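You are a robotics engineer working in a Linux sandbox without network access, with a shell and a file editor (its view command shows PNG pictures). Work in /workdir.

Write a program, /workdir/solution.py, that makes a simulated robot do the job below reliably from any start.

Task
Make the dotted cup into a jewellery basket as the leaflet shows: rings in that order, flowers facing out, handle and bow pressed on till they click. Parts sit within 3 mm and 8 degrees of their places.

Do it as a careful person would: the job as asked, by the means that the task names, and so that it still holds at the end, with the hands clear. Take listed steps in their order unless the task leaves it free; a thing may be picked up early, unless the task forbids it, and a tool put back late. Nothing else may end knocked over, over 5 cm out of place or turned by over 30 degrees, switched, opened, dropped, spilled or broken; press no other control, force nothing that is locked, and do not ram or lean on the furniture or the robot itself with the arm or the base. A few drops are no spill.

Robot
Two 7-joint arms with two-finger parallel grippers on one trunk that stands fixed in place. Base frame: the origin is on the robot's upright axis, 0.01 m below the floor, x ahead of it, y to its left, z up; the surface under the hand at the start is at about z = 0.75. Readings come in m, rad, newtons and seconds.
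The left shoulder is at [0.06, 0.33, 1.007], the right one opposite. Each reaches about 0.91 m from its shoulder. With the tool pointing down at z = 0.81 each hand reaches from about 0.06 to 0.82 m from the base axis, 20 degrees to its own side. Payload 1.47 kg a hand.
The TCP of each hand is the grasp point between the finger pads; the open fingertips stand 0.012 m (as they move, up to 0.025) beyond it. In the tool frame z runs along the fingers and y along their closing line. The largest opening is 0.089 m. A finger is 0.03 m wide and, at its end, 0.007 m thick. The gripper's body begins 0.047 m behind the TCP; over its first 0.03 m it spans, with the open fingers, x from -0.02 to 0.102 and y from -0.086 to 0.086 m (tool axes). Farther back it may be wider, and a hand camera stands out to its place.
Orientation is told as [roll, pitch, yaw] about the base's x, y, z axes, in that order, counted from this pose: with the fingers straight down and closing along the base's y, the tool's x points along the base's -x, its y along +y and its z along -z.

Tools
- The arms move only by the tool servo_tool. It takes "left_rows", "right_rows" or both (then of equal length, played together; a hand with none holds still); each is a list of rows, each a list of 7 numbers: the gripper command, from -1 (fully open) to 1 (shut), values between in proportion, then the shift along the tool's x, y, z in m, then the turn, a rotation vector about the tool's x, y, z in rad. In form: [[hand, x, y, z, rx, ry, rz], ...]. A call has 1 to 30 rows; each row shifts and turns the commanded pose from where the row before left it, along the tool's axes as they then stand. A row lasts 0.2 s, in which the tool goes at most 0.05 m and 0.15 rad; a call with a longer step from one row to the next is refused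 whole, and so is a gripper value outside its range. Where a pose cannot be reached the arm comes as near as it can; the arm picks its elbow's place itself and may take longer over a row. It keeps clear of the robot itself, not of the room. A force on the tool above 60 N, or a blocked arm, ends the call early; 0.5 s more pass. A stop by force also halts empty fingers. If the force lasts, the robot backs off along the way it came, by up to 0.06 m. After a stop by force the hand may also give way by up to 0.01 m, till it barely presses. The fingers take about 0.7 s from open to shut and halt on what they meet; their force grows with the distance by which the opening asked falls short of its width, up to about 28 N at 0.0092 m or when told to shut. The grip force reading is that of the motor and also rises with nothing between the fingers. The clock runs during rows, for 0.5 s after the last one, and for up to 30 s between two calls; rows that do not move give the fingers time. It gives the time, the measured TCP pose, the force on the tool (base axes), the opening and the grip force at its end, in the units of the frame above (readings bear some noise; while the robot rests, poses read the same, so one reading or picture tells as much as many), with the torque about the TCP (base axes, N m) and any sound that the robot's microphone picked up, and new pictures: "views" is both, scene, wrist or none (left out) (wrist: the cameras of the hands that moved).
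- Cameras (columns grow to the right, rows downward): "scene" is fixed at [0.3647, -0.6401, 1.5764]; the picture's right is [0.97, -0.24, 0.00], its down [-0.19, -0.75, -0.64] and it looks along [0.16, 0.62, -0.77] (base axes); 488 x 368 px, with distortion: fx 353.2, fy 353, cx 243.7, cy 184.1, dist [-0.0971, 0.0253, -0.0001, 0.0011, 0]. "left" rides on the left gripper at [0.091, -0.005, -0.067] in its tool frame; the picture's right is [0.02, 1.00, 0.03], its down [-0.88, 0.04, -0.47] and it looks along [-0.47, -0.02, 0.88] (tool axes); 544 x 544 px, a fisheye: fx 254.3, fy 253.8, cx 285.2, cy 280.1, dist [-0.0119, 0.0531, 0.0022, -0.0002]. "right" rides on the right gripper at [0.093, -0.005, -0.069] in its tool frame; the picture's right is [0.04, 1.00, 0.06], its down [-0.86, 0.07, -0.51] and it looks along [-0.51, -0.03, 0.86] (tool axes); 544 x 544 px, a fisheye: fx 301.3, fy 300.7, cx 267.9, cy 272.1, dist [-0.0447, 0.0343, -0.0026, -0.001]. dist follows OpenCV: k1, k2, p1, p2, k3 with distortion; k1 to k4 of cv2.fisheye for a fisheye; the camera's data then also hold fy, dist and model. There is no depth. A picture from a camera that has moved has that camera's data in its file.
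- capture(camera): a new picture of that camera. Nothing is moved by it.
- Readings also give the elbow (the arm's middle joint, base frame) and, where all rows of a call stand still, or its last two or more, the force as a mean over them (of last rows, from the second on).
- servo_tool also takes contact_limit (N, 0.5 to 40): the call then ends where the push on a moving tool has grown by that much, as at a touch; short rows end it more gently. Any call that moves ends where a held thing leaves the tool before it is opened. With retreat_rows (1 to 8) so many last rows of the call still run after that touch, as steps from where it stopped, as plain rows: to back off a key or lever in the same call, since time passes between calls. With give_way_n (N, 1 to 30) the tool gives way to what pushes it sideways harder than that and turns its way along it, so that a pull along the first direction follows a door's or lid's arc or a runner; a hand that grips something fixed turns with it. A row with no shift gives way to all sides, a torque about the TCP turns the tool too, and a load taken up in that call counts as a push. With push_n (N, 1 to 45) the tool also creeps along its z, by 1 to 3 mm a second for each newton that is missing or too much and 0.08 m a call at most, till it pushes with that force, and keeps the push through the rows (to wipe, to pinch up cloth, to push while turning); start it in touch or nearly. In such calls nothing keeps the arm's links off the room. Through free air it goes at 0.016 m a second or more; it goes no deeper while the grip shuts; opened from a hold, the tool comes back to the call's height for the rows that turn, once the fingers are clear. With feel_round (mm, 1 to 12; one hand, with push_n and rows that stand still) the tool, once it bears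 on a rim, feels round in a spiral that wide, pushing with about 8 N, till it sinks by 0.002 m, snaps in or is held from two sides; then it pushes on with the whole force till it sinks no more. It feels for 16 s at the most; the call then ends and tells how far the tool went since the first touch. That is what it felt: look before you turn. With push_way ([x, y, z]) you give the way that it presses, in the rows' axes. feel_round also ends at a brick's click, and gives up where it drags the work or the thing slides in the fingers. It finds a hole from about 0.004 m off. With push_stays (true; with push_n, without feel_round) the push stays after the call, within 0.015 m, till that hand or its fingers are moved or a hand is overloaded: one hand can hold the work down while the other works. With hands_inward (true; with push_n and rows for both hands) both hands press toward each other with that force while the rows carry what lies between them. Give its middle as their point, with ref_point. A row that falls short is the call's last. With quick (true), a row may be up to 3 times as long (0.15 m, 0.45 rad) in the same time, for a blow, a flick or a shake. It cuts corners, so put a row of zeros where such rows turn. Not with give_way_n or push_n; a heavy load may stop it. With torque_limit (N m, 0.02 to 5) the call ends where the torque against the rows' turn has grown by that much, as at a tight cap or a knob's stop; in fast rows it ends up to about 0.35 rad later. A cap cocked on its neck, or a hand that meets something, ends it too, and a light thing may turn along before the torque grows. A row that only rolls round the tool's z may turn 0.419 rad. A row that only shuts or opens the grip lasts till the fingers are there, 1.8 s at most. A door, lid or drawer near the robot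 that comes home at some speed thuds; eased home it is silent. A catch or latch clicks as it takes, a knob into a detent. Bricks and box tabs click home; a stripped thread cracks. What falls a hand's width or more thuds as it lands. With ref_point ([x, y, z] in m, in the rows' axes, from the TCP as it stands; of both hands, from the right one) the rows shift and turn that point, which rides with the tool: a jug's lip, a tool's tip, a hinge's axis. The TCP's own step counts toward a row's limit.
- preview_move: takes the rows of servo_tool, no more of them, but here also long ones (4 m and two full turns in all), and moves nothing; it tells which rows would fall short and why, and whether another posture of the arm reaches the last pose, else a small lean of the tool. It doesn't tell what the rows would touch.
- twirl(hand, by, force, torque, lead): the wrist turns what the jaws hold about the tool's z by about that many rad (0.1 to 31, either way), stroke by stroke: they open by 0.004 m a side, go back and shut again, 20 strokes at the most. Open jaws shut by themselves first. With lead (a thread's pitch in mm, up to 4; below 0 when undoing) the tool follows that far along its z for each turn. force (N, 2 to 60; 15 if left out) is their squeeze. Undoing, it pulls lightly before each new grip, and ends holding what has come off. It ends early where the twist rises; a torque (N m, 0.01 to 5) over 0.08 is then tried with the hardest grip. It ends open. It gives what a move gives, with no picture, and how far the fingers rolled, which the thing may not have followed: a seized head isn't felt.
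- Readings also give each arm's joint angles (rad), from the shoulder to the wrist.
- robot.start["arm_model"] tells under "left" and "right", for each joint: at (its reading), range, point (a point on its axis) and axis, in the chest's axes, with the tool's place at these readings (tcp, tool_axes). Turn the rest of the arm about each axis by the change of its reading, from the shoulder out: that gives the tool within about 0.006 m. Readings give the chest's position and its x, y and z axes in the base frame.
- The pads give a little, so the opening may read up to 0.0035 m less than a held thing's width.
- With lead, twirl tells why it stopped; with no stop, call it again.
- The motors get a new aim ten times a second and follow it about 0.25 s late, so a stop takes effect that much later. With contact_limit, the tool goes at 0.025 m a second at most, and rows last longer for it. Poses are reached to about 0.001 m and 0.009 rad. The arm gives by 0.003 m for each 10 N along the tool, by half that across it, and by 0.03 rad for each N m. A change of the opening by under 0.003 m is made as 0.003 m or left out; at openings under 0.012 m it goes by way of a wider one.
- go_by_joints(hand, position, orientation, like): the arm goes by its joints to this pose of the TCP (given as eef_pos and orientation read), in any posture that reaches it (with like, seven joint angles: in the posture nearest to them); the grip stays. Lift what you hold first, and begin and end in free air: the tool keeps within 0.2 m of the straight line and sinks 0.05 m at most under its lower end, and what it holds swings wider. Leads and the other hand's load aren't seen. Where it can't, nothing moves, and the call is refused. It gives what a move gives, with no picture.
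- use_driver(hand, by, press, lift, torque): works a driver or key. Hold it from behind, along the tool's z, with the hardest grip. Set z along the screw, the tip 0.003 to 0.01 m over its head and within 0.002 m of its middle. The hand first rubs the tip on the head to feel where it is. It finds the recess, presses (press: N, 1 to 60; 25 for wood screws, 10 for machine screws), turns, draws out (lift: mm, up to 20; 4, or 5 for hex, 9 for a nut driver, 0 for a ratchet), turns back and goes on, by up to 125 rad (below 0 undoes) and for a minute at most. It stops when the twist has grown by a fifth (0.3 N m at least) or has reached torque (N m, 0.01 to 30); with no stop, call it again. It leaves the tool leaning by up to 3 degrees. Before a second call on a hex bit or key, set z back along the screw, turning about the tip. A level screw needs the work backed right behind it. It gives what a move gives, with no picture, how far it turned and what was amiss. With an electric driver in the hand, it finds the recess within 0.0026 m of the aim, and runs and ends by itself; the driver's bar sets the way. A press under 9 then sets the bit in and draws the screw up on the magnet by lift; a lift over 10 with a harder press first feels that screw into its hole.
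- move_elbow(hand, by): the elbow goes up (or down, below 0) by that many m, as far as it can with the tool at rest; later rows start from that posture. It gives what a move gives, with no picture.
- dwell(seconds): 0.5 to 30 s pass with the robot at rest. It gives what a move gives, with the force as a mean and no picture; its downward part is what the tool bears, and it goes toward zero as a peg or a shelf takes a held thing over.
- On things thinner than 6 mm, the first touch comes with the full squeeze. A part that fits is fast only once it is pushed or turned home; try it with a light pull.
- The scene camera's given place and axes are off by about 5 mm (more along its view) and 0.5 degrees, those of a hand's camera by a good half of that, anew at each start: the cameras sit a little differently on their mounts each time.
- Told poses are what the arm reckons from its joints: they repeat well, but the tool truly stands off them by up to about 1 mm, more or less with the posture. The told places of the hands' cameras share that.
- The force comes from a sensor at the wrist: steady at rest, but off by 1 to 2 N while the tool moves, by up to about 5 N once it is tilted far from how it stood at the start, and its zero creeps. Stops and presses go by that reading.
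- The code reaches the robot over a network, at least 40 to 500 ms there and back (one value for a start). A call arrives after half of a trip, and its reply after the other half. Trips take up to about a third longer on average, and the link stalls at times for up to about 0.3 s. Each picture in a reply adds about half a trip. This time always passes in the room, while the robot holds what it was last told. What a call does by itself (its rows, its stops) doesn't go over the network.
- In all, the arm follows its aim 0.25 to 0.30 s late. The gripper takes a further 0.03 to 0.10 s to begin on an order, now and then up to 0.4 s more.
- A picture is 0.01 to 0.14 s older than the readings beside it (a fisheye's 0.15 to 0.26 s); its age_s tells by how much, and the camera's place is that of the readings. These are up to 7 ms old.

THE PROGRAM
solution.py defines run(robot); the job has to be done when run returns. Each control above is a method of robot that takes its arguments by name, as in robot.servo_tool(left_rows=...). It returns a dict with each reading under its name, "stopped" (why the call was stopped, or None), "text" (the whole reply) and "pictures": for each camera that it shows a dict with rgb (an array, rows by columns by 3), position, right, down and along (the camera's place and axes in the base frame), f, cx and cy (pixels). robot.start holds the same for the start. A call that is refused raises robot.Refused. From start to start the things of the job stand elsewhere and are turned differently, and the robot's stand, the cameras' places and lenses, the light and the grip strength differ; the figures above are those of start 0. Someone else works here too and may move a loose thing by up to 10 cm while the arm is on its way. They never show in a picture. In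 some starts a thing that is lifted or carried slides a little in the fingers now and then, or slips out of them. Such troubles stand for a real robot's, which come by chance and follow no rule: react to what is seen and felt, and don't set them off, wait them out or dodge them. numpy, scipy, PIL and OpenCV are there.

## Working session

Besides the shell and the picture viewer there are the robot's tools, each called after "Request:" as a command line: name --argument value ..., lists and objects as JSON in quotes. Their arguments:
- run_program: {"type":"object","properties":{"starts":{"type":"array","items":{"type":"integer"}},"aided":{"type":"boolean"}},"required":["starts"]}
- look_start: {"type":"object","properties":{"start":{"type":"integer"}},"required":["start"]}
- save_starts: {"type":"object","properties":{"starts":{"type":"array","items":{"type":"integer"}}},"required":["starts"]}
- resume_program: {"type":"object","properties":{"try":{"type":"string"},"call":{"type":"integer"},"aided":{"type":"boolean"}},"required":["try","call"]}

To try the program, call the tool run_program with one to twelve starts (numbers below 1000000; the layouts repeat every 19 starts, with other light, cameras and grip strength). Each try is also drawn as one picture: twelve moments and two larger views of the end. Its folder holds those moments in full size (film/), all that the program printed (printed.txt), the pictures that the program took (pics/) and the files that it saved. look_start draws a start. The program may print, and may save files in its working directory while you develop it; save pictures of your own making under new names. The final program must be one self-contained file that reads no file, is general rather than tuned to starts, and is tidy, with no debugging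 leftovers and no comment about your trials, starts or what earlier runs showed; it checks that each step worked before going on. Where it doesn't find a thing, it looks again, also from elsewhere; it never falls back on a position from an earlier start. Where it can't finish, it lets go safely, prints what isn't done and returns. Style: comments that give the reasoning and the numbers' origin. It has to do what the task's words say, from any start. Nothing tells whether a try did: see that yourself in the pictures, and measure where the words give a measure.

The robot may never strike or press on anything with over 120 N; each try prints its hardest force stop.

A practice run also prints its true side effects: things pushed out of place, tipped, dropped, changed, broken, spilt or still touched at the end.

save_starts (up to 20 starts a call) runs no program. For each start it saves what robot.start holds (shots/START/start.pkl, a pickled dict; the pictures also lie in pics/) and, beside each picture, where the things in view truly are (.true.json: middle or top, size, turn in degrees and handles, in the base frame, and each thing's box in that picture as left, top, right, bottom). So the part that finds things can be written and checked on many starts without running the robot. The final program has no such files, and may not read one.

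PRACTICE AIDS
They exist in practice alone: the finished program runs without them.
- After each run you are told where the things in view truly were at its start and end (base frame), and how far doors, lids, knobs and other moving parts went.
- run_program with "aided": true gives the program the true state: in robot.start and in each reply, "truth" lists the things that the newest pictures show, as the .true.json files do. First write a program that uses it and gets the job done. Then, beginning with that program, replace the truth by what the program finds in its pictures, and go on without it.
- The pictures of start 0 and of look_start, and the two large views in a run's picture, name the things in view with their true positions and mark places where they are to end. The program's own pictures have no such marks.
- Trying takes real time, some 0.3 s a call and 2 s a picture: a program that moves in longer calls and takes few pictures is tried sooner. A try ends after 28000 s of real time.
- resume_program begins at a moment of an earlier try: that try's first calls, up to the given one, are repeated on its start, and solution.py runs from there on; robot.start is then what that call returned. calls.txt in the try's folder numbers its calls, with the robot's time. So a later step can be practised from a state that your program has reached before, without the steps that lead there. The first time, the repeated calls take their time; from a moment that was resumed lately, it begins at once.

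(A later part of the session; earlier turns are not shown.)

```bash
cd /workdir && cat src/40_finding.py src/50_arm.py
```

```text
# ---------------------------------------------------------------- finding things in pictures

# How each thing may rest: which way is down in its own axes, and after how many degrees of turn
# about the vertical it looks the same again (0: it is round).
RESTS = {CUP: [(-Z, 180)], POST: [(-Z, 0), (X + 0.53 * Z, 360)], HANDLE: [(-Z, 180), (Y, 360)],
         BOW: [(Y, 360), (-Z, 180), (Z, 180), (X, 360)], **dict.fromkeys(RINGS, [(-Z, 0), (X, 180)]),
         **dict.fromkeys(PEGS, [(down, 360) for down in (Y, -Z, -Y, Z, X - Y, -X - Y)])}
COLOURS = {POST: 'blue', HANDLE: 'red', BOW: 'white', WHITE_PEG: 'white', YELLOW_PEG: 'yellow'}
CELL = 3 * MM
GROUND = np.dstack(np.mgrid[0.21:1:CELL, -0.85:0.7:CELL, :1])  # the table top, as far as the arms reach


def laid(name, spot, size, down, yaw):
    """The thing with its middle over the spot and its lowest point at that level."""
    body = Body(SHAPES[name], turn(Z * yaw * DEG) @ inverse(frame(-down, X if abs(down[0]) < 0.9 else Z)), size, name)
    return body.at(shift(spot - np.r_[body.middle[:2], body.bottom]) @ body.pose)


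def resting(name, spot, size):
    """The thing in all its resting poses, turned in steps that move its far end by 4 mm."""
    return [laid(name, spot, size, down, yaw) for down, period in RESTS[name]
            for yaw in np.linspace(0, period, int(period * DEG * SHAPES[name].radius / (4 * MM)) + 1, False)]


def colour_contrast(views, body, others):
    """How well the body's coloured parts stand out in that colour from all around: -1 to 1."""
    colour, skin, contrasts = COLOURS[body.name], body.shape.skin, []
    points = body.outward(skin[(body.shape.colours == colour) & shows_colour(body, skin[:, 1]), 0])
    for view in views:
        own = view.project(points[view.clear(points, body, others)])
        if len(own) > 10:
            gap = 1 + 1.5 * MM * view.focal[0] / np.linalg.norm(body.middle - view.eye)
            around = (own[:, None] + circle(2 * gap, 0, count=6)[:, :2]).reshape(-1, 2)
            around = around[cKDTree(own).query(around)[0] > gap]
            on, off = view.tinge(colour, own), view.tinge(colour, around)
            contrasts.append(np.tanh((on[:, None] - off) / 0.2).mean())
    return np.mean(contrasts) if contrasts else 0


def weigh(views, body, play, others=(), reaches=(3, 2, 1.5, 1, 1)):
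    """Fits the body and notes its match.

    That is the share of its edges that are seen, less if its colour is off or it would be sunk
    in another body. A thing in plain view gets 0.6 to 0.9, a chance likeness seldom over 0.5.
    """
    body.match = fit(views, {body: play}, others, 0.5 * MM, reaches=reaches)[0]
    if body.name in COLOURS and COLOURS[body.name] in body.shape.colours:
        body.match -= 0.5 * max(0.5 - colour_contrast(views, body, others), 0)
    core = body.outward(body.shape.core)
    if any((other.distance(core) < 0).mean() > 0.5 for other in others if other.name):
        body.match -= 0.4
    return body.match


def seek(views, guesses, span, rises, play, others=(), keep=14):
    """The best fit among the guesses, each slid by up to span and raised by each of the rises."""
    pixel = min(np.linalg.norm(guesses[0].middle - view.eye) / view.focal[0] for view in views)
    steps = np.linspace(-span, span, int(span / pixel) + 1)
    offsets = np.array(list(itertools.product(steps, steps, rises, [1])), np.float32)
    ranked = []
    for guess in guesses:
        score, length = np.zeros(len(offsets)), 20
        for view in views:
            points, pixels, normals, lengths, _ = view.outline(guess)
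            if len(points):
                moves = (view.project(points + MM * np.eye(3)[:, None]) - pixels) / MM
                slid = offsets @ np.vstack([moves, pixels[None]]).reshape(4, -1).astype(np.float32)
                grain = view.sample(view.grain, slid.reshape(len(offsets), -1, 2))
                u, v = normals.T
                wanted = np.c_[u * u - v * v, 2 * u * v] * lengths[:, None]
                score += grain.reshape(len(offsets), -1) @ wanted.ravel().astype(np.float32)
                length += lengths.sum()
        slid = guess.at(shift(offsets[score.argmax(), :3]) @ guess.pose)
        ranked.append((-score.max() / length ** 0.7, slid))
    best = [body for _, body in sorted(ranked, key=COST)[:keep]]
    return max(best, key=lambda body: weigh(views, body, play, others))


def nearest(views, point, count=3):
    """The nearest views that show this point."""
    showing = [view for view in views if view.inside(view.project(point), 25)
               and not any(hand.hides(point[None], view.eye, 3 * MM) for hand in view.screens)]
    return sorted(showing or views, key=lambda view: np.linalg.norm(view.eye - point))[:count]


class Chart:
    """Where on the table the views show something besides the known bodies."""

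    def __init__(self, views, table, known):
        self.ground, total, weights = GROUND + Z * table, 0, 0.1
        points = self.ground + Z * 12 * MM
        for view in views:
            pixels = view.project(points)
            weight = (0.3 / np.maximum(np.linalg.norm(points - view.eye, axis=2), 0.25)) ** 4
            weight *= view.sample(view.unexplained(known), pixels)
            total, weights = total + weight * view.sample(view.bustle, pixels), weights + weight
        self.cells = (total / weights).astype(np.float32)

    def spots(self, radius, count):
        """The likeliest places for a thing of this radius."""
        cells = blur(self.cells, radius / 2.5 / CELL) - blur(self.cells, (radius + 0.02) / CELL)
        tops = (cells == cv2.dilate(cells, np.ones((5, 5)))) & (cells > 0.004)
        return list(self.ground[tops][np.argsort(-cells[tops])[:count]])

    def poses(self, marks, count=12):
        """The likeliest poses for a thing that shows at these places in its own frame."""
        poses = [shift(spot) @ turn(Z * yaw * DEG) @ shift(-mark) for spot in self.spots(0.012, 25)
                 for mark in marks for yaw in range(0, 360, 3)]
        places = np.array([carry(pose, [*marks, (0, 0, 0)]) for pose in poses])
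        cells = View.sample(blur(self.cells, 2), (places[:, :-1] - GROUND[0, 0])[..., 1::-1] / CELL)
        scores, best = np.sqrt(np.minimum(cells, 0.06)).sum(1) + 0.5 * cells.sum(1), []
        for _ in range(count):
            best.append(poses[scores.argmax()])
            scores[np.abs(places - places[scores.argmax()]).max((1, 2)) < 0.03] = 0
        return best

    def heaps(self):
        """Whatever else is large, as blocks 0.1 m high to keep clear of."""
        solid = cv2.morphologyEx(np.uint8(blur(self.cells, 3) > 0.015), cv2.MORPH_OPEN, np.ones((19, 19)))
        outlines = cv2.findContours(solid, cv2.RETR_EXTERNAL, cv2.CHAIN_APPROX_SIMPLE)[0]
        feet = [self.ground[line[:, 0, 1], line[:, 0, 0]] / MM for line in outlines]
        return [Body(Shape([Piece(np.vstack([foot, foot + Z * 100]))], gap=0.02), np.eye(4)) for foot in feet]


def find_leaflet(views, table):
    """Tries the sheet all over the table: just inside its edge it is whiter than just outside."""
    shape = SHAPES[LEAFLET]
    edge = shape.edges[::8, 0]
    inward = unit(edge.mean(0) - edge) * 0.018
    places, offers = GROUND[150::5, 60:-40:5].reshape(-1, 3) + Z * table, []
    for yaw in np.arange(-134, -45, 4) * DEG:
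        sides = [carry(turn(Z * yaw), edge + way) + places[:, None] for way in (inward, -inward)]
        scores = 0
        for view in views:
            inner, outer = (view.project(points) for points in sides)
            step = view.tinge('paper', inner) - view.tinge('paper', outer)
            scores = scores + (np.clip(step, -0.4, 0.4) * view.inside(inner) * view.inside(outer)).sum(1)
        offers.append((-scores.max(), yaw, places[scores.argmax()]))
    guesses = [Body(shape, shift(place) @ turn(Z * yaw), 1, LEAFLET) for _, yaw, place in sorted(offers)[:5]]
    play = leeway(0.02, (0, 0, 4 * DEG))
    return max(guesses, key=lambda body: weigh(views, body, play, reaches=(9, 7, 5, 4, 3, 2, 1, 1)))


def name_rings(samples):
    """Names four rings from the (view, points) that show each, by comparing them with one another."""
    red, yellow = ([np.concatenate([view.tinge(colour, view.project(points)) for view, points in ring])
                    for ring in samples] for colour in ('red', 'yellow'))
    traits = np.array([(y.mean(), np.percentile(r, 95), -np.percentile(r, 5)) for r, y in zip(red, yellow)])
    # The columns: golden, has red spots, has blue spots. The red stones are set in gold.
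    likeness = traits @ np.array([(0.3, 0, 0), (-0.3, 0, 0), (0.3, 1, 0), (-0.3, 0, 1)]).T
    best = max(itertools.permutations(range(4)), key=lambda order: likeness[range(4), order].sum())
    return [RINGS[k] for k in best]


def read_ring_order(views, leaflet):
    patch = np.array([(7 * np.sin(a), 0, up - 3.5 * np.cos(a))  # the ring's front, with the stones
                      for a in np.linspace(-1.3, 1.3, 21) for up in (-2, -1, 0)])
    icons = [leaflet.outward(carry(SHEET, patch + at) * MM) for at in ICONS]
    return name_rings([[(view, icon) for view in nearest(views, icon[0], 2)] for icon in icons])


def find_cup(views, table, known):
    """The first thing found, with its size and the table's height still open."""
    play, cups = leeway(4 * MM, (0, 0, 4 * DEG), 0.03), []
    for spot in Chart(views, table, known).spots(0.08, 5):  # so coarse that the rim blurs into one spot
        near = nearest(views, spot, 4)
        sizes = [resting(CUP, spot, size)[0] for size in (0.92, 0.98, 1.04, 1.1)]
        cup = seek(near, sizes, 0.02, np.linspace(-9, 9, 7) * MM, play)
        cups.append(seek(near, resting(CUP, cup.pose[:3, 3], cup.size), 0, [0], play, keep=6))
    return max(cups, key=lambda cup: cup.match, default=None)


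def find_board(views, name, chart, size):
    marks = STUDS if name == RING_BOARD else FINS + [np.add(BLOCK, (end, 0)) for end in (-35, 35)]
    play, boards = leeway((5 * MM, 5 * MM, 0), (0, 0, 3 * DEG)), []
    for pose in chart.poses(np.pad(marks, ((0, 0), (0, 1))) * MM * size):
        guesses = [Body(SHAPES[name], pose @ turn(Z * k * DEG), size, name) for k in (-4, -2, 0, 2, 4)]
        boards.append(seek(nearest(views, pose[:3, 3]), guesses, 0.012, [0], play, keep=1))
    return max(boards, key=lambda board: board.match)


def find_part(views, name, spot, size, known):
    """The part's best fit near this spot: on the table, on a board or its edge, or in its holder."""
    rises = np.array([0, 2.5, BOARD_HEIGHT] + [STUD_HEIGHT] * (name in RINGS) + [8] * (name == HANDLE))
    play = leeway((2 * MM, 2 * MM, MM), (3 * DEG, 3 * DEG, 8 * DEG))
    others = [body for body in known if body.distance(spot[None])[0] < 0.08]
    span = 6 * MM + 0.3 * SHAPES[name].radius
    return seek(nearest(views, spot), resting(name, spot, size), span, rises * MM * size, play, others)


# ---------------------------------------------------------------- the arms

class Setback(Exception):
    """A step went wrong in a way that a fresh look and another go may mend."""


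# Link offsets and joint ranges, from the arm model with all joints turned back to zero.
UPPER_ARM, FOREARM, WRIST = np.array([(0.0525, 0, 0.293), (-0.0775, 0, 0.3425), (-0.076, 0, 0.247)])
JOINT_RANGES = np.array([(-3.05, 3.05), (-2.02, 2.06), (-3.05, 3.05), (-0.05, 3.16),
                         (-3.05, 3.05), (-1.66, 3.11), (-3.05, 3.05)])
LEVERS = 0.6, 0.6, 0.4, 0.4, 0.25, 0.25, 0.1  # about how far each joint moves the hand, m a rad
WIDEST = 0.0888
FINGERS_DOWN = rigid(np.diag([-1.0, 1.0, -1.0]))  # the pose from which orientations are told
FAR_ENOUGH = 0.03
# Where each camera looks the table over from: x, y to its own side, z, and the tool's outward tilt.
STATIONS = [(0.66, 0.35, 1.05, 28), (0.66, 0.12, 1.05, 25), (0.5, 0.12, 1.15, 65),
            (0.52, 0.14, 1.05, 32), (0.52, 0.4, 1.05, 32)]


def clearance(a, b):
    """The gap between two bodies, as far as it matters."""
    small, large = sorted((a, b), key=lambda body: body.radius)
    if (np.linalg.norm(a.middle - b.middle) - a.radius - b.radius > FAR_ENOUGH
            or large.distance(small.middle[None])[0] - small.radius > FAR_ENOUGH):
        return FAR_ENOUGH
    gap = large.distance(small.outward(small.shape.cloud)).min()
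    if not -2 * MM < gap < 8 * MM:
        return gap
    edges = np.vstack([large.shape.corners, large.shape.edges[:, 0]])
    return min(gap, small.distance(large.outward(edges)).min())


class Arm:
    """One arm: its kinematics, its moves among the known things, and its camera."""

    def __init__(self, bench, name):
        self.bench, self.name, self.side = bench, name, 1 if name == 'left' else -1
        self.shoulder = np.array([0.06, 0.33 * self.side, 1.007])
        self.senses = np.array([-self.side, 1] * 4)[:7]
        self.aim, self.command = self.tool, np.clip(1 - 2 * self.opening / WIDEST, -1, 1)
        # The held body, the tool's pose in its frame, and the opening at which the fingers hold it.
        self.held, self.grasp, self.width = None, None, 0.0
        # The camera's told pose on the hand, and how far its true pose is found to be from that.
        self.bracket = inverse(self.tool) @ View(bench.readings['pictures'][name]).pose
        self.fix, self.finger_views = np.eye(4), []

    @property
    def other(self):
        return next(arm for arm in self.bench.arms if arm is not self)

    def reading(self, what):
        return np.array(self.bench.readings[f'{self.name}_{what}'], float)

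    @property
    def tool(self):
        axes = Rotation.from_euler('xyz', self.reading('orientation')).as_matrix()
        return rigid(axes, self.reading('eef_pos')) @ FINGERS_DOWN

    @property
    def joints(self):
        return self.reading('joint angles')

    @property
    def opening(self):
        return float(self.reading('gripper_width'))

    def hand(self, tool=None, opening=None):
        shape = hand_shape(round((self.opening if opening is None else opening) / MM * 2.5) / 2.5)
        return Body(shape, self.tool if tool is None else tool)

    def load(self, tool=None):
        """What the hand holds, where it is with the tool at that pose."""
        tool = self.tool if tool is None else tool
        return [self.held.at(tool @ inverse(self.grasp))] if self.held else []

    def check_hold(self):
        """Fingers that were told to shut close up at once when the thing is gone."""
        if self.held and self.opening < self.width - max(2.5 * MM, 0.3 * self.width):
            (body,), self.held, self.aim = self.load(), None, self.tool
            self.bench.things[body.name] = Body(self.bench.shape_of(body.name), body.pose, body.size, body.name)
            raise Setback(f'the {body.name} slipped out of the fingers')

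    # -- kinematics

    def forward(self, joints):
        """The tool's pose, and balls (x, y, z, radius) that enclose the arm down to the flange."""
        q = joints * self.senses
        upper = shift(self.shoulder) @ turn(Z * q[0]) @ turn(Y * q[1]) @ turn(Z * q[2])
< truncated lines 281-292 >
... wrist's place and so joints 1, 2 and 4 follow. The right
        choices are those that leave the axis of joint 6 square to the forearm. bend is the sign
        that joint 6 must have: with something in the hand, the robot refuses to flip the wrist.
        """
        upper, fore = np.linalg.norm(UPPER_ARM), np.linalg.norm(FOREARM)
        x, y, z, place = tool[:3].T

        def given(q7):
            cos, sin = np.cos(q7)[:, None], np.sin(q7)[:, None]
            x6, y6 = sin * y - cos * x, -sin * x - cos * y
            span = place - WRIST[0] * x6 - WRIST[2] * z - self.shoulder
            length, q1 = np.linalg.norm(span, axis=1), heading(span.T)
            pitch = np.arccos(span[:, 2] / length)
            up, down = (np.arccos(np.clip((a * a + length ** 2 - b * b) / (2 * a * length), -1, 1))
                        for a, b in ((upper, fore), (fore, upper)))
            q2 = pitch - up - np.arctan2(UPPER_ARM[0], UPPER_ARM[2])
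            slope = (pitch + down - np.arctan2(FOREARM[0], FOREARM[2]))[:, None]
            out = unit(span * (1, 1, 0))
            x4, z4 = np.cos(slope) * out - np.sin(slope) * Z, np.sin(slope) * out + np.cos(slope) * Z
            y4 = out[:, [1, 0, 2]] * (-1, 1, 0)
            q5 = np.arctan2(-(y6 * x4).sum(1), (y6 * y4).sum(1))
            q6 = np.arctan2(-(x6 * z4).sum(1), z4 @ z)
            joints = np.c_[q1, q2, 0 * q1, slope[:, 0] - q2, q5, q6, q7] * self.senses
            return (y6 * z4).sum(1), joints, length

        grid = np.linspace(-np.pi, np.pi, 121)
        skew = given(grid)[0]
        k = np.nonzero((skew[:-1] > 0) != (skew[1:] > 0))[0]
        _, joints, length = given(grid[k] + (grid[1] - grid[0]) * skew[k] / (skew[k] - skew[k + 1]))
        good = ((joints > JOINT_RANGES[:, 0] + spare) & (joints < JOINT_RANGES[:, 1] - spare)).all(1)
        good &= (0.24 < length) & (length < upper + fore - 0.05 * spare)  # not folded, not stretched
        bend = np.sign(self.joints[5]) if self.held else bend
        return sorted(joints[good & (joints[:, 5] * bend >= 0.5 * spare * abs(bend))], key=self.effort)

    def effort(self, joints):
        return np.abs(joints - self.joints) @ (1, 1, 1, 1, 0.7, 0.7, 0.3)

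    def strain(self, joints):
        """Grows toward the ends of the joints' ranges, and with a twisted wrist."""
        low, high = JOINT_RANGES.T
        return (((2 * joints - low - high) / (high - low)) ** 4).sum() + 0.2 * abs(joints[4])

    def follows(self, joints, tools):
        """Whether the arm passes smoothly from this posture through these nearby poses."""
        for tool in tools:
            near = [q for q in self.postures(tool, 0.06, np.sign(joints[5])) if np.abs(q - joints).max() < 0.45]
            if not near:
                return False
            joints = near[0]
        return True

    # -- room to move

    def hand_room(self, tool, things, opening=None, loaded=True):
        movers = [self.hand(tool, opening)] + (self.load(tool) if loaded else [])
        return min([body.bottom - self.bench.table for body in movers]
                   + [clearance(body, thing) for body in movers for thing in things])

    def arm_room(self, joints, things):
        """The links keep 2 cm more from everything than the hand: the arm picks its own elbow."""
        balls = self.forward(joints)[1]
        heights = [balls[:, 2] - self.bench.table, np.hypot(*balls[:, :2].T) - 0.12]  # the trunk
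        gaps = heights + [thing.distance(balls[:, :3]) for thing in things if thing.radius > 0.04]
        return (np.array(gaps) - balls[:, 3]).min() - 0.02

    def room_to_other(self, joints, loaded=True):
        other = self.other
        (tool, balls), (_, others) = self.forward(joints), other.forward(other.joints)
        hand, other_hand = self.hand(tool), other.hand()
        between = np.linalg.norm(balls[:, None, :3] - others[:, :3], axis=2)
        links = min((between - balls[:, 3:] - others[:, 3]).min(),
                    (hand.distance(others[:, :3]) - others[:, 3]).min(),
                    (other_hand.distance(balls[:, :3]) - balls[:, 3]).min())
        return min([links - 0.02] + [clearance(a, b) - 0.005 for a in [hand] + self.load(tool)
                                     for b in [other_hand] + other.load() * loaded])

    def rooms(self, joints):
        things = self.bench.standing()
        return np.array([self.hand_room(self.forward(joints)[0], things), self.arm_room(joints, things),
                         self.room_to_other(joints)])

    def route(self, goal):
        """Postures to pass on the way to this one: as low as will do, so that a slip does no harm."""
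        def raised(joints, by):
            tool = self.forward(joints)[0]
            inward = unit((self.shoulder - tool[:3, 3]) * (1, 1, 0))
            near = [q for back in (0, 0.5) for q in self.postures(shift((Z + back * inward) * by) @ tool)
                    if np.abs(q - joints).max() < 0.4 + 4 * by]
            return near[:1]

        @functools.lru_cache(None)
        def free(a, b, slope):
            """Halves the leg till the room at the middle of each bit covers the whole bit.

            2 cm of room are asked, but less near an end of the way that has less itself.
            """
            bits = [(np.array(a), np.array(b))]
            for a, b in bits:
                middle = (a + b) / 2
                rooms, place = self.rooms(middle), self.forward(middle)[0][:3, 3]
                need = np.min([there - 2 * MM + slope * np.linalg.norm(place - end) for there, end in ends], 0)
                if (rooms < np.minimum(need, 0.02)).any():
                    return False
                if np.abs(b - middle) @ LEVERS > max(min(rooms + (0, 0.02, 0.005)), 4 * MM):
                    bits += [(a, middle), (middle, b)]
            return True

        start = self.joints
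        ends = [(np.minimum(self.rooms(q), 0.012), self.forward(q)[0][:3, 3]) for q in (start, goal)]
        if ends[1][0][0] < 0:
            return None
        ways = [[]]
        for by in (0.03, 0.06, 0.1, 0.16, 0.24):
            up, down = raised(start, by), raised(goal, by)
            ways += [up, down, up + down]
        ways += [way[:1] + self.postures(self.home)[:1] + way[1:] for way in ways if len(way) == 2]
        for k, swerve in enumerate(np.random.default_rng(0).normal(size=(40, 7)) * (1, 1, 0, 1, 1, 0, 1)):
            aside = start + (goal - start) * (k * 0.618 % 1) + swerve * (0.1 + 0.01 * k)  # as a last resort
            ways.append([np.clip(aside, *(JOINT_RANGES + (0.15, -0.15)).T)])
        for slope, way in itertools.product((0.1, 0.02), ways):
            stops = [tuple(q) for q in [start, *way, goal]]
            if all(free(a, b, slope) for a, b in zip(stops, stops[1:])):
                return way + [goal]
        return None

    # -- moves

    @property
    def home(self):
        return shift([0.33, 0.36 * self.side, 1.0]) @ turn(Z * -self.side) @ FINGERS_DOWN

    def go_by_joints(self, joints):
        tool = self.forward(joints)[0]
        angles = Rotation.from_matrix((tool @ FINGERS_DOWN)[:3, :3]).as_euler('xyz')
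        reply = self.bench.call('go_by_joints', hand=self.name, position=tool[:3, 3].tolist(),
                                orientation=angles.tolist(), like=joints.tolist())
        self.aim = tool
        if reply['stopped'] or apart(self.tool, tool)[0] > 0.01:
            self.aim = self.tool
            raise Setback(f'the {self.name} arm did not get through')

    def travel(self, goal):
        """Goes to this posture if there is a free way, in legs short enough to keep to it."""
        way = self.route(goal)
        for a, b in zip([self.joints] + (way or []), way or []):
            legs = int(np.ceil((np.abs(b - a) / (0.8, 0.8, 0.8, 0.8, 1, 1, 2.5)).max() + 1e-6))
            for share in np.arange(1, legs + 1) / legs:
                self.go_by_joints(a + share * (b - a))
        return way is not None

    def go(self, tool, then=()):
        """Goes to this pose, in a posture from which the poses in then can follow."""
        postures = [q for q in self.postures(tool, bend=bool(then)) if self.follows(q, then)
                    and self.arm_room(q, self.bench.standing()) > 0]
        if any(self.room_to_other(q) > 0.015 and self.travel(q) for q in postures):
            return
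        if postures:
            self.other.park()
        if not any(self.travel(q) for q in postures):
            raise Setback(f'there is no free way for the {self.name} arm')

    def park(self):
        if apart(self.tool, self.home)[0] > 0.01:
            any(self.travel(q) for q in self.postures(self.home))
        self.open_up()

    def line(self, goal, step=0.012, **options):
        """Moves straight, by so much a row of 0.2 s; gives how far short of the goal it was stopped."""
        distance, angle = apart(self.aim, goal)  # rows count from the last aim, not from the reading
        count = int(max(distance / step, angle / 0.06)) + 1
        by, spin = (goal - self.aim)[:3, 3] / count, rotvec(inverse(self.aim) @ goal) / count
        rows = [[self.command, *by @ (self.aim @ turn(spin * k))[:3, :3], *spin] for k in range(count)]
        for batch in np.array_split(rows, (count + 29) // 30):
            reply = self.bench.call('servo_tool', **{f'{self.name}_rows': batch.tolist()}, **options)
            if reply['stopped'] or 'out of reach' in reply['text']:
                # After a touch the aim stays on the line, unless the hand has given way sideways.
                on_line = shift(unit(by) * (unit(by) @ (self.tool - goal)[:3, 3])) @ goal
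                touched = "on the row's line" in reply['text'] and angle < 0.5 * DEG
                self.aim = on_line if touched and apart(on_line, self.tool)[0] < 1.2 * MM else self.tool
                return apart(self.aim, goal)[0]
        self.aim = goal
        return 0.0

    def rise(self, by):
        return self.line(shift(Z * by) @ self.aim)

    def jaws(self, opening, steps=1):
        last, self.command = self.command, np.clip(1 - 2 * opening / WIDEST, -1, 1)
        rows = np.zeros((steps, 7))
        rows[:, 0] = np.linspace(last, self.command, steps + 1)[1:]
        self.bench.call('servo_tool', **{f'{self.name}_rows': rows.tolist()})

    def jaws_free(self, opening):
        """Whether the empty fingers meet nothing on their way to this opening."""
        return all(self.hand_room(self.tool, self.bench.standing(), between) > 5 * MM
                   for between in np.linspace(self.opening, opening, 5))

    def open_up(self):
        """Gets the empty fingers out of the camera's way."""
        if not self.held and self.command > -1 and self.jaws_free(WIDEST):
            self.jaws(WIDEST)

    def narrow(self, opening):
        """Closes the empty fingers this far, at a place where they can't catch anything."""
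        if not self.jaws_free(opening):
            self.park()
        if not self.jaws_free(opening):
            raise Setback(f'the {self.name} hand has no room to close')
        self.jaws(opening)

    # -- the camera

    def view(self):
        """A picture, once the arm has settled: it is up to 0.26 s older than its readings."""
        self.bench.settle()
        picture = self.bench.call('capture', camera=self.name)['pictures'][self.name]
        return View(picture, self.fix, [self.hand(), self.other.hand()])

    def fit_mount(self, views, loose, play, **options):
        before = views[0].pose
        shares = fit(views, loose, mount=play, **options)
        self.fix = self.fix @ inverse(before) @ views[0].pose
        return shares[0]

    def sight_fingers(self):
        """The camera sits some mm off its told place; the hand's own fingers show by how much."""
        views = self.finger_views = [self.view()]
        self.fit_mount(views, {}, leeway(5 * MM, 0), slack=0, reaches=(14, 12, 10, 8, 6, 4, 3, 2))
        for opening in (0.05, 0.02):
            self.jaws(opening)
            views.append(self.view())
        self.fit_mount(views, {}, leeway(5 * MM, 0.05 * DEG), slack=0)
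        self.jaws(WIDEST)

    def tour(self, offset):
        """Pictures of this arm's half of the table."""
        views = []
        for x, y, z, tilt in STATIONS:
            pose = turn(-Y * tilt * DEG) @ turn(Z * np.pi) @ FINGERS_DOWN
            with contextlib.suppress(Setback):
                self.go(shift(offset + (x, y * self.side, z) - (pose @ self.bracket)[:3, 3]) @ pose)
                if not self.finger_views:
                    self.sight_fingers()
                views.append(self.view())
        self.park()
        return views

    def close_ups(self, body, *outlooks, distances=(0.15, 0.19)):
        """Pictures of the body; an outlook is (degrees round from this arm's side, off the vertical)."""
        views, back = [], heading(self.shoulder - body.middle)
        self.open_up()
        if np.linalg.norm([body.middle, self.tool[:3, 3]] - self.other.tool[:3, 3], axis=1).min() < 0.35:
            self.other.park()
        for around, off in outlooks:
            sides = [carry(turn(Z * (back + (around + more) * DEG)) @ turn(Y * lean * DEG), Z)
                     for lean in (off, 25) for more in (0, 30, -30, 60, -60)]
            if self.look_at(body, sides, distances):
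                views.append(self.view())
        if not views:
            raise Setback(f'the {self.name} hand gets no view of the {body.name}')
        return views

    def look_at(self, body, sides, distances, shun=()):
        """Takes the camera to where it sees the body well, from the first of the sides if it can."""
        things, offers = self.bench.standing() + list(shun), []
        aims = [(5, 0), (25, 0), (10, -22), (10, 22)]  # degrees above and beside the picture's middle
        for (rank, side), distance, roll, (up, aside) in itertools.product(
                enumerate(unit(sides)), distances, range(0, 360, 30), aims):
            camera = frame(-side, (0.6, 0.8, 0), body.middle + side * distance)
            camera = camera @ turn(Z * roll * DEG) @ turn((-up * DEG, aside * DEG, 0))
            tool = camera @ inverse(self.bracket @ self.fix)
            height = tool[2, 3] - self.bench.table
            if tool[2, 2] < -0.2 and height > 0.04:
                cost = 0.8 * rank + 40 * distance + bool(aside) + 40 * max(0.09 - height, 0)
                offers += [(cost + self.effort(q), q, tool, camera[:3, 3]) for q in self.postures(tool)]
        points = body.outward(body.shape.cloud[::len(body.shape.cloud) // 40 + 1])
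        tries = 0
        for _, joints, tool, eye in sorted(offers, key=COST):
            if (tries < 6 and self.hand(tool).hides(points, eye, 0).mean() < 0.1
                    and self.hand_room(tool, things) > 0.015 and self.rooms(joints).min() > 0.015):
                tries += 1
                if self.travel(joints):
                    return True
        return False
```

```bash
cd /workdir && cat src/60_bench.py src/70_handling.py
```

```text
# ---------------------------------------------------------------- what stands where

def seat(name, rings_below=0):
    """A part's place in the cup's frame, at size 1, as the leaflet shows it."""
    if name in PEGS:
        # Halfway between the sockets. The flower's weight leans a peg 8 degrees outward.
        side = turn(Z * np.pi * (name == WHITE_PEG))
        return side @ shift(np.array([0, 36, 35.2]) * MM) @ turn(-X * 8 * DEG)
    levels = {POST: CUP_FLOOR, HANDLE: CUP_HEIGHT - SOCKET_DEPTH,
              BOW: CUP_HEIGHT - SOCKET_DEPTH + HANDLE_HEIGHT - CLIP_DEPTH}
    return shift(Z * levels.get(name, CUP_FLOOR + DISC_HEIGHT + RING_HEIGHT * rings_below) * MM)


class Bench:
    """The robot, and what it knows of the things before it. A thing with match 0 is lost."""

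    def __init__(self, robot):
        self.robot, self.readings, self.settled, self.clicked = robot, robot.start, True, False
        self.table, self.size = 0.75, 1.0  # till the cup has been measured
        self.things, self.heaps = {}, []   # what stands on the table
        self.seated = {}                   # what is in the basket, with its pose in the cup's frame
        self.misses, self.surveys = [], 0  # what a close look did not bear out
        self.fumbles = collections.defaultdict(list)  # the grasps that failed on each thing
        self.arms = self.left, self.right = Arm(self, 'left'), Arm(self, 'right')

    def call(self, control, **arguments):
        try:
            reply = getattr(self.robot, control)(**arguments)
        except self.robot.Refused as refusal:
            raise Setback(f'{control} was refused: {refusal}') from None
        self.clicked |= any(sound in str(reply.get('heard')) for sound in ('snap', 'click'))
        if control != 'capture':
            self.readings, self.settled = reply, control == 'dwell'
            for arm in self.arms:
                arm.check_hold()
        return reply

    def settle(self):
        if not self.settled:
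            self.call('dwell', seconds=0.5)

    @property
    def cup(self):
        return self.things[CUP]

    def place_of(self, name):
        """The part as it should sit in the basket."""
        rings = [ring for ring in self.seated if ring in RINGS] + [name]
        pose = seat(name, rings.index(name))
        pose[:3, 3] *= self.size
        if name in RINGS:
            pose[:2, 3] = self.seated[POST][:2, 3]
        return self.in_basket(name, pose)

    def in_basket(self, name, pose):
        return Body(ALOFT[name], self.cup.pose @ pose, self.size, name)

    def note_seated(self, part):
        self.things.pop(part.name, None)
        self.seated[part.name] = inverse(self.cup.pose) @ part.pose
        self.cup.shape = self.shape_of(CUP)

    def shape_of(self, name, shapes=SHAPES):
        """Once the handle is on, it and the cup are one rigid thing."""
        return CUP_WITH_HANDLE if name == CUP and HANDLE in self.seated else shapes[name]

    def standing(self, *but):
        """Everything but these and what the hands hold."""
        parts = [self.in_basket(name, pose) for name, pose in self.seated.items()
                 if CUP in self.things and name != HANDLE]
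        return [body for body in [*self.things.values(), *parts] if body.name not in but] + self.heaps

    def around(self, body, within=0.06):
        others = self.standing() + self.left.load() + self.right.load()
        return [other for other in others if other.name != body.name
                and other.distance(body.middle[None])[0] < body.radius + within]

    def nearer_arm(self, body):
        return min(self.arms, key=lambda arm: np.linalg.norm(body.middle - arm.shoulder) + bool(arm.held))

    def under(self, body):
        return np.r_[body.middle[:2], self.table]

    def from_cup(self, body):
        return np.linalg.norm(self.under(body) - self.under(self.cup))

    # -- finding things

    def survey(self):
        """Looks the table over, each time from other places, and finds what is not where it was."""
        offset = carry(turn(Z * 2.4 * self.surveys), (0.04, 0, 0.01)) * bool(self.surveys)
        self.surveys += 1
        for arm in self.arms:
            arm.park()
        views = [view for arm in self.arms if not arm.held for view in arm.tour(offset)]
        in_use = [*self.seated] + [arm.held.name for arm in self.arms if arm.held]
        # The most telling shapes come first: what they explain can't be taken for a later one.
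        names = LEAFLET, CUP, *BOARDS, POST, HANDLE, *RINGS, BOW, YELLOW_PEG, WHITE_PEG
        wanted = [name for name in names if name not in in_use and not self.still_there(name, views)]
        for k, name in enumerate(wanted):
            self.locate(name, views, self.standing(*wanted[k:]))
        self.heaps = []
        self.heaps = Chart(views, self.table, self.standing()).heaps()

    def still_there(self, name, views):
        body = self.things.get(name)
        if body is None or not body.match:
            return False
        if name == LEAFLET:
            return body.match > 0.7
        return any(arm.held for arm in self.arms) or weigh(
            nearest(views, body.middle), body.at(body.pose), leeway(MM, DEG), self.around(body)) > 0.45

    def locate(self, name, views, known):
        """Notes the likeliest place of the thing in these views."""
        if name == LEAFLET:
            body = find_leaflet([view for view in views if view.pose[2, 2] > -0.9], self.table)
            if body.match > 0.7 and CUP not in self.things:
                self.table = body.pose[2, 3]
        elif name == CUP:
            body = find_cup(views, self.table, [other for other in known if other.name not in self.seated])
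        elif name in BOARDS:
            body = find_board(views, name, Chart(views, self.table, known), self.size)
        else:
            body = self.likeliest(name, views, known)
        NOTE('locate', name, body and body.match, body and body.middle)
        if body and body.match > 0.3:
            self.note_cup(body) if name == CUP else self.things.update({name: body})

    def note_cup(self, cup):
        """The cup looks the same after half a turn: its y keeps to its side, at first the far one."""
        old = self.things.get(CUP)
        if cup.pose[:3, 1] @ (old.pose[:3, 1] if old else X) < 0:
            cup.pose = cup.pose @ turn(Z * np.pi)
        if old:
            cup.shape, cup.size = old.shape, self.size
        else:
            self.table, self.size = cup.pose[2, 3], cup.size
        self.things[CUP] = cup

    def likeliest(self, name, views, known):
        chart = Chart(views, self.table, known)
        spots, heaps = chart.spots(SHAPES[name].radius, 12 if name == POST else 6), chart.heaps()
        board, holders = (RING_BOARD, STUDS) if name in RINGS else (TRIM_BOARD, [BLOCK] * (name == HANDLE))
        if board in self.things:
            spots = [self.things[board].outward(np.r_[at, 0] * MM) for at in holders] + spots

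        def credit(body):
            """Folds of cloth, a place tried in vain and another part's place all speak against it."""
            doubts = [heap.distance(body.middle[None])[0] < 0.01 for heap in heaps]
            doubts += [np.linalg.norm(miss.middle - body.middle) < 0.025
                       for miss in self.misses if miss.name == name and miss.match < 0.35]
            doubts += [4 * (np.linalg.norm(other.middle - body.middle) < 0.012)
                       for other in known if other.name not in BOARDS]
            return body.match - 0.25 * sum(doubts)

        found = []
        for spot in spots:
            found.append(find_part(views, name, spot, self.size, known))
            if credit(found[-1]) > 0.7:
                break
        return max((body for body in found if credit(body) > 0.1), key=credit, default=None)

    def search(self, name, near):
        """Looks for a lost thing: if near, only around where it was, from twice a close-up's distance."""
        if near and name in self.things:
            old = self.things[name]
            spot = Body(old.shape, shift(self.under(old)), 0.01, name)
            views = self.nearer_arm(spot).close_ups(spot, (0, 0), (-70, 30), (70, 30), distances=(0.3, 0.34))
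            self.locate(name, views, self.standing(name))
            self.things[name].match *= self.things[name].match > 0.45
        else:
            self.survey()

    def inspect(self, name):
        """Finds the thing and tells for sure how it lies, by close-ups from three sides."""
        searches = iter((True, False, False))
        while True:
            body = self.things.get(name)
            if body and body.match:
                side = (0, 40, -40)[len(self.misses) % 3]  # what is doubtful from here may be plain from there
                views = self.nearer_arm(body).close_ups(body, (0, 10), (side - 50, 42), (side + 50, 42))
                found = self.make_out(body, views)
                NOTE('inspect', name, found.match, found.middle)
                if found.match > (0.45 if name == CUP else 0.5):
                    self.things[name] = found
                    return views
                self.misses.append(found)
                body.match = 0
            near = next(searches, None)
            if near is None:
                raise Setback(f'the {name} is nowhere to be seen')
            self.search(name, near)

    def make_out(self, body, views):
        for board in self.around(body, 0.02):
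            if board.name in BOARDS:
                play, board.pose[2, 3] = leeway((2 * MM, 2 * MM, 0), (0, 0, DEG)), self.table
                fit(views, {board: play}, self.around(board, 0), 0.5 * MM)
        if body.name == CUP:
            turns = [body.at(body.pose @ turn(Z * angle * DEG)) for angle in range(-84, 91, 6)]
            return seek(views, turns, 0.012, [0], leeway(2 * MM, (0, 0, 4 * DEG)), self.around(body))
        part = find_part(views, body.name, self.under(body), self.size, self.standing(body.name))
        part.pose = shift(Z * max(self.table - part.bottom, 0)) @ part.pose
        return part

    def gauge(self):
        """Close-ups of the cup from all round settle the cameras' mounts, the size and the table's height."""
        cups = []
        for arm in self.arms:
            cup = self.cup.at(self.cup.pose)
            views = arm.close_ups(cup, (0, 50), (90, 45), (180, 40), (-90, 45), (0, 0))
            play = leeway(3 * MM, (0, 0, 4 * DEG), 0.01)
            weigh(views, cup, play, reaches=(8, 6, 4, 3, 2))
            if min(weigh([view], cup.at(cup.pose), leeway(2 * MM, 0)) for view in views) < 0.45:
                raise Setback('the cup is not where it was')
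            cup.match = arm.fit_mount(views + arm.finger_views, {cup: play}, leeway(3 * MM, DEG))
            cups.append(cup)
        self.size = np.mean([cup.size for cup in cups])
        cup.pose = rigid(cup.pose[:3, :3], np.mean([cup.pose[:3, 3] for cup in cups], 0))
        self.things[CUP], self.table = cup, cup.pose[2, 3]
        for name, body in self.things.items():
            body.size = self.size if name != LEAFLET else 1

    def read_leaflet(self):
        """The order of the rings, from a close-up of each pair of their steps."""
        if LEAFLET not in self.things or self.things[LEAFLET].match < 0.7:
            self.survey()
        if LEAFLET not in self.things:
            raise Setback('the leaflet is nowhere to be seen')
        leaflet, views = self.things[LEAFLET], []
        for pair in (ICONS[:2], ICONS[2:]):
            spot = Body(SHAPES[CUP], shift(leaflet.outward(carry(SHEET, np.mean(pair, 0)) * MM)), 0.01)
            arm, front = self.nearer_arm(spot), -leaflet.pose[:3, 1]
            arm.other.park()
            arm.look_at(spot, [front + Z * up for up in (0.6, 1, 0.3)], (0.17, 0.22, 0.3))
            views.append(arm.view())
        if weigh(views, leaflet, leeway(4 * MM, DEG), reaches=(8, 6, 4, 3, 2, 1)) < 0.5:
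            raise Setback('the leaflet is not where it was')
        leaflet.match = 1
        return read_ring_order(views, leaflet)

    def tell_rings_apart(self):
        """From straight above they all just glare, so their sides are compared."""
        samples = []
        for name in RINGS:
            views, ring = self.inspect(name), self.things[name]
            sides = ring.outward(ring.shape.skin[np.abs(ring.shape.skin[:, 1, 2]) < 0.5, 0])
            samples.append([(view, sides[view.clear(sides, ring, self.around(ring))]) for view in views[-2:]])
        for ring, name in zip([self.things[name] for name in RINGS], name_rings(samples)):
            self.things[name], ring.name = ring, name

    def review(self, views):
        """Finds anew how the cup stands, and how the post and the pegs sit, for they can slide."""
        cup = self.cup
        turns = [cup.at(cup.pose @ turn(Z * angle * DEG)) for angle in range(-12, 13, 4)]
        play = leeway((1.5 * MM, 1.5 * MM, 0.5 * MM), (0, 0, 2 * DEG))
        found = seek(views, turns, 8 * MM, [0], play, self.around(cup), keep=3)
        NOTE('review cup', found.match, (found.pose - cup.pose)[:3, 3] / MM, heading(found.pose[:3, 0]) / DEG)
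        if found.match < 0.35:
            cup.match = 0
            raise Setback('the cup is not where it was')
        self.things[CUP] = found
        for name in {POST, *PEGS} & {*self.seated}:
            part = self.place_of(name)
            if name == POST:
                guesses, span, play = [part], 7 * MM, leeway(MM, (DEG, DEG, 0))
            else:
                guesses = [self.in_basket(name, turn(Z * angle * DEG) @ inverse(found.pose) @ part.pose)
                           for angle in range(-40, 41, 2)]
                span, play = MM, leeway(0.7 * MM, 2 * DEG)
            part = seek(views, guesses, span, [0], play, self.around(part), keep=4)
            NOTE('review', name, part.match, (inverse(found.pose) @ part.pose)[:3, 3] / MM / self.size, rotvec(inverse(self.place_of(name).pose) @ part.pose) / DEG)
            if part.match > 0.45:
                self.note_seated(part)


# ---------------------------------------------------------------- taking hold and letting go

def rim_pinch(angle):
    """Flat fingers on the curved wall stand 5 mm apart; the wall leans out by 5.4 degrees."""
    spoke = turn(Z * angle * DEG)
    return carry(spoke, (36, 0, CUP_HEIGHT - 6)), carry(spoke @ turn(Y * 5.4 * DEG), X), 4.9, 8


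# Where each thing may be pinched, the best way first: the point between the pads, the closing line,
# the width there, and how far the fingertips should reach past the point (mm).
PINCHES = {CUP: [rim_pinch(side * (90 + off)) for off in (0, 20, -20, 40, -40) for side in (-1, 1)],
           POST: [((0, 0, 34), Y, 2 * POST_RADIUS, 7)],
           **dict.fromkeys(RINGS, [((0, 0, RING_HEIGHT / 2), Y, 2 * RING_RADIUS, 1.8)]),
           **dict.fromkeys(PEGS, [((0, 0, 27.5), X, 7.7, 4)]),
           HANDLE: [((0, 0, 86.5), Y, 2 * ROD_RADIUS, 10), ((0, -1.7, 49), X, 76.5, 4)]
           + [((x, -1.7, 49), X, 2 * ROD_RADIUS, 4) for x in (-35.9, 35.9)],
           BOW: [((0, 0, 14.5), X, 45.8, 5), ((0, 0, 15), Y, 10.4, 5)]}
# These will do only to shift a part that lies awkwardly.
ROUGH_PINCHES = {POST: [((0, 0, DISC_HEIGHT / 2), Y, 2 * DISC_RADIUS, 9)],
                 **dict.fromkeys(PEGS, [((0, 0, 16), Z, PEG_LENGTH, 5), ((0, 0, 19), X, 7.7, 3),
                                        ((0, 0, 6), X, 8.1, 3), ((0, 5.2, 14.2), X, 22.2, 5)]),
                 BOW: [((0, 0, 10.9), Z, 22, 4), ((-18.4, 0, 14.5), Z, 17, 4), ((18.4, 0, 14.5), Z, 17, 4)]}
# Which way is down, in a part's own axes, when it is put down to be taken anew: resting, or about
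# to tip over into such a rest.
GOOD_RESTS = {POST: [-Z], HANDLE: [Y], BOW: [Y], **dict.fromkeys(RINGS, [-Z]), **dict.fromkeys(PEGS, [Y])}
TUMBLES = {**dict.fromkeys((POST, *RINGS), [X - 2 * Z]), BOW: [Z + Y],
           **dict.fromkeys(PEGS, [Y - 2.7 * Z, Y + 2.7 * Z, Y + X, Y - X, Y + 4 * Z, Z])}
HOVER = 0.04  # the hand comes and goes straight, from this high
EXACT, ROUGH, ANYHOW = range(3)  # how well a grip has to hold
Grip = collections.namedtuple('Grip', 'cost grasp width manner')
Plan = collections.namedtuple('Plan', 'arm grip start gape goal')


def above(pose, by):
    return shift(Z * by) @ pose


def descent(tool, height):
    return [above(tool, by) for by in np.linspace(height, 0, 7)]


def spun(pose, step=15):
    return [pose @ turn(Z * angle * DEG) for angle in range(0, 360, step)]


def pinches(body, manner):
    """Anyhow means right across the part, in any direction: it twists in the fingers, but comes along."""
    if manner != ANYHOW:
        return PINCHES[body.name] + ROUGH_PINCHES.get(body.name, []) * (manner == ROUGH)
    middle, closings = body.shape.middle / MM, circle(1, 0, count=16)[:8] @ body.pose[:3, :3]
    return [(middle + closing * (span.max() + span.min()) / 2, closing, np.ptp(span), 2)
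            for closing, span in zip(closings, closings @ (body.shape.corners / MM - middle).T)]


def grips(body, goal, manner):
    """All ways to pinch the body as it lies: deep in the fingers and with the hand upright first."""
    down, offers = -body.pose[2, :3], []
    for rank, (point, closing, width, depth) in enumerate(pinches(body, manner)):
        if abs(closing @ down) > 0.35:
            continue
        width *= MM * body.size
        tilts, sides = (0, 12, -12, 24, -24, 35, -35, 45, -45, 55, -55), (1, -1)[is_round(body):]
        for tilt, side in itertools.product(tilts, sides):
            x = np.cross(side * closing, down)
            pinch = frame(np.cross(x, side * closing), x, np.multiply(point, MM * body.size))
            pinch = pinch @ turn(Y * tilt * DEG)
            leans = np.arccos(np.clip([pinch[:3, 2] @ down, -(goal @ pinch)[2, 2]], -1, 1))
            if leans.max() < (66 if manner == EXACT else 72) * DEG:
                offers += [Grip(0.1 * rank + leans @ leans + 0.4 * less + (aside / 12) ** 2,
                                pinch @ shift([aside * MM, 0, (depth - less) * MM - fingertip(width)]), width, manner)
                           for less in range(4) for aside in (0, 4, -4, 7, -7, 9, -9, 11, -11)]
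    return sorted(offers, key=COST)


def stance(arm, grip, poses, things, gapes, hover=HOVER, rooms=(2.5 * MM, MM)):
    """The handiest of the poses at which the arm can have the body in this grip and open its fingers.

    Gives that pose and the first of the gapes (how much wider than the body) that has room, or None.
    """
    offers = []
    for pose in poses:
        tool = pose @ grip.grasp
        postures = arm.postures(above(tool, hover), 0.18 if min(rooms) > 0 else 0.12, 1)
        if postures:
            shut = arm.hand_room(tool, things, grip.width, False)
            offers += [(arm.strain(joints), pose, descent(tool, hover), joints, shut) for joints in postures]
    offers.sort(key=COST)
    for gape, room in itertools.product(gapes, rooms[-1:] if len(poses) < 3 else rooms):
        for _, pose, way, joints, shut in offers:
            if (shut > room
                    and all(arm.hand_room(stop, things, grip.width + gape, False) > room for stop in way[::-1])
                    and arm.arm_room(joints, things) > 5 * min(rooms) and arm.follows(joints, way)):
                return pose, gape
    return None


def is_round(body):
    return bool(RESTS[body.name][0][1] == 0 and body.pose[2, 2] > 0.9)


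def closes_freely(arm, body, grip):
    """Whether the fingers meet nothing of the body but the pinch, even if they are a little off."""
    tools = [body.pose @ grip.grasp @ shift([aside * MM, 0, MM]) for aside in (-1, 1)]
    return all(clearance(arm.hand(tool, grip.width + 2 * MM), body) > 0.2 * MM for tool in tools)


def plan(bench, body, goals, hover=HOVER, manner=EXACT):
    """An arm and a grip with which the body gets from where it lies to one of the goals, or None.

    After a grasp has failed, one that is unlike it is preferred, and the fingers open less.
    """
    def doubts(grip):
        return sum(np.linalg.norm((grip.grasp - grasp)[:3, 2:] * (0.03, 1)) < 4.5 * MM for grasp in fumbles)

    fumbles = bench.fumbles[body.name]
    gapes = (10 * MM, 6 * MM, 3.5 * MM)[len(fumbles) % 3:]
    starts, things = spun(body.pose) if is_round(body) else [body.pose], bench.standing(body.name)
    arms = [arm for arm in bench.arms if np.linalg.norm((body.middle - arm.shoulder)[:2]) < 0.9]
    offers = [(grip.cost + doubts(grip) + 3 * np.linalg.norm(body.middle - arm.shoulder), grip, arm)
              for grip in grips(body, goals[0], manner) for arm in arms]
    for _, grip, arm in sorted(offers, key=COST):
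        if arm.hand(body.pose @ grip.grasp, grip.width).bottom > bench.table and closes_freely(arm, body, grip):
            start = stance(arm, grip, starts, things, gapes)
            end = start and stance(arm, grip, goals, things, (4 * MM,), hover)
            if end:
                return Plan(arm, grip, *start, end[0])
    return None


def take_hold(body, way):
    """The hand looks twice more on its way down: someone may have moved the body."""
    arm, grip, bench = way.arm, way.grip, way.arm.bench
    body.pose = way.start
    arm.narrow(grip.width + way.gape)
    arm.go(above(body.pose @ grip.grasp, HOVER), descent(body.pose @ grip.grasp, HOVER))
    for height, step in ((0.014, 4 * MM), (0, MM)):
        play = leeway((1.5 * MM, 1.5 * MM, 0.3 * MM), (0, 0, DEG))
        seen = weigh([arm.view()], body, play, bench.around(body), (6, 4, 3, 2, 1, 1))
        NOTE('take', body.name, seen, (body.pose - way.start)[:3, 3] / MM)
        if seen < 0.3:
            body.match = min(body.match, 0.3)
            raise Setback(f'the {body.name} is not where it was')
        tool = body.pose @ grip.grasp
        arm.line(above(tool, arm.aim[2, 3] - tool[2, 3]))
        if arm.line(above(tool, height), step, contact_limit=3) > 1.5 * MM:
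            bench.fumbles[body.name].append(grip.grasp)
            raise Setback(f'the fingers met something on the way to the {body.name}')
    if body.name == HANDLE and body.pose[2, 2] < 0.5:  # the pads reach a lying rod only with the tips on the ground
        arm.line(above(arm.aim, -2.5 * MM), 0.5 * MM, contact_limit=2)
    arm.jaws(0)
    if not (2 * MM if grip.manner == ANYHOW else grip.width - 3 * MM) < arm.opening < grip.width + 3 * MM:
        bench.fumbles[body.name].append(grip.grasp)
        arm.jaws(max(grip.width, arm.opening) + way.gape)
        raise Setback(f'the fingers did not close on the {body.name} as they should')
    bench.things.pop(body.name, None)
    arm.held = Body(bench.shape_of(body.name, ALOFT), body.pose, body.size, body.name)
    arm.grasp, arm.width = inverse(body.pose) @ arm.tool, arm.opening


def take(body, way):
    arm = way.arm
    take_hold(body, way)
    arm.line(above(arm.aim, 0.016), 4 * MM)  # slowly off its stud or out of its block
    if body.name != CUP:
        arm.rise(HOVER - 0.016)
    sight_load(arm, [arm.view()])


def sight_load(arm, views):
    """Finds how the body sits between the fingers now; it may have slid or turned on the pads.

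    Shading and the fingers' own edges can feign a turn. So a turn is believed only if two cameras
    see it and it matches clearly better.
    """
    body, = arm.load()
    pivot, others = arm.tool @ shift(Z * (fingertip(arm.opening) - 5 * MM)), arm.bench.around(body)
    turns = [body.at(pivot @ turn(Y * angle) @ inverse(pivot) @ body.pose)
             for angle in np.arange(-0.6, 0.6, 1.5 * MM / body.radius)]
    cases = ([body.at(body.pose)], 0, 0.04), (turns, (2 * DEG, 5 * DEG, 2 * DEG), 0.07)
    old = body.at(body.pose)
    weigh(views, body, leeway((2 * MM, 0.5 * MM, 2 * MM), 0, axes=pivot), others)
    for guesses, play, doubt in cases[:len(views)]:
        guess = seek(views, guesses, 7 * MM, np.linspace(-7, 7, 15) * MM,
                     leeway((2 * MM, 0.5 * MM, 2 * MM), play, axes=pivot), others, keep=4)
        body = guess if guess.match > body.match + doubt else body
    NOTE('load', body.name, body.match, (body.middle - old.middle) @ arm.tool[:3, :3] / MM, apart(body.pose, old.pose)[1] / DEG)
    arm.grasp = inverse(body.pose) @ arm.tool
    return body


def bring(arm, pose, hover):
    """Carries the body to above this pose, high enough to clear the basket even if that is moved."""
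    bench = arm.bench
    top = max([body.outward(body.shape.corners)[:, 2].max() for body in bench.standing()
               if body.name in (CUP, *bench.seated)], default=bench.table)
    lift = top + 0.012 - arm.load()[0].bottom
    if lift > 2 * MM and arm.follows(arm.joints, descent(arm.tool, lift)[::-1]):
        arm.rise(lift)
    arm.go(above(pose @ arm.grasp, hover), descent(pose @ arm.grasp, hover))


def glide(arm, pose):
    """Carries the body straight and slowly to above this pose at its present height, if that is free."""
    tool, things = pose @ arm.grasp, arm.bench.standing()
    goal = above(tool, arm.aim[2, 3] - tool[2, 3])
    spin, by = rotvec(inverse(arm.aim) @ goal), (goal - arm.aim)[:3, 3]
    stops = [shift(by * share) @ arm.aim @ turn(spin * share) for share in np.linspace(0, 1, 40)]
    arm.other.park()
    return (arm.follows(arm.joints, stops) and all(arm.hand_room(stop, things) > 5 * MM for stop in stops)
            and not arm.line(goal))


def let_go(arm):
    """Opens the fingers as far as there is room and draws the hand straight up."""
    body, = arm.load()
    things, arm.held = arm.bench.standing(body.name), None
    gapes = [gape for gape in (10 * MM, 7 * MM) if all(
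        arm.hand_room(stop, things, arm.opening + gape) > 2 * MM for stop in descent(arm.tool, HOVER))]
    arm.jaws(arm.opening + max(gapes, default=4 * MM))
    arm.line(above(arm.aim, 0.016), 4 * MM)
    arm.rise(HOVER)
    return body


def set_down(arm, pose):
    """Puts the body on the table, by touch. The cup goes low and slowly: a fall would tip it over."""
    if not (arm.held.name == CUP and glide(arm, pose)):
        bring(arm, pose, HOVER)
    sight_load(arm, [arm.view()])
    tool = pose @ arm.grasp
    arm.line(above(tool, max(arm.aim[2, 3] - tool[2, 3], 0.01)))
    if arm.line(above(tool, 5 * MM), 4 * MM, contact_limit=3) < 5 * MM:
        arm.line(above(tool, -14 * MM), 0.7 * MM, contact_limit=2)
    body = let_go(arm)
    body.shape, body.match, arm.bench.things[body.name] = arm.bench.shape_of(body.name), 1, body
```

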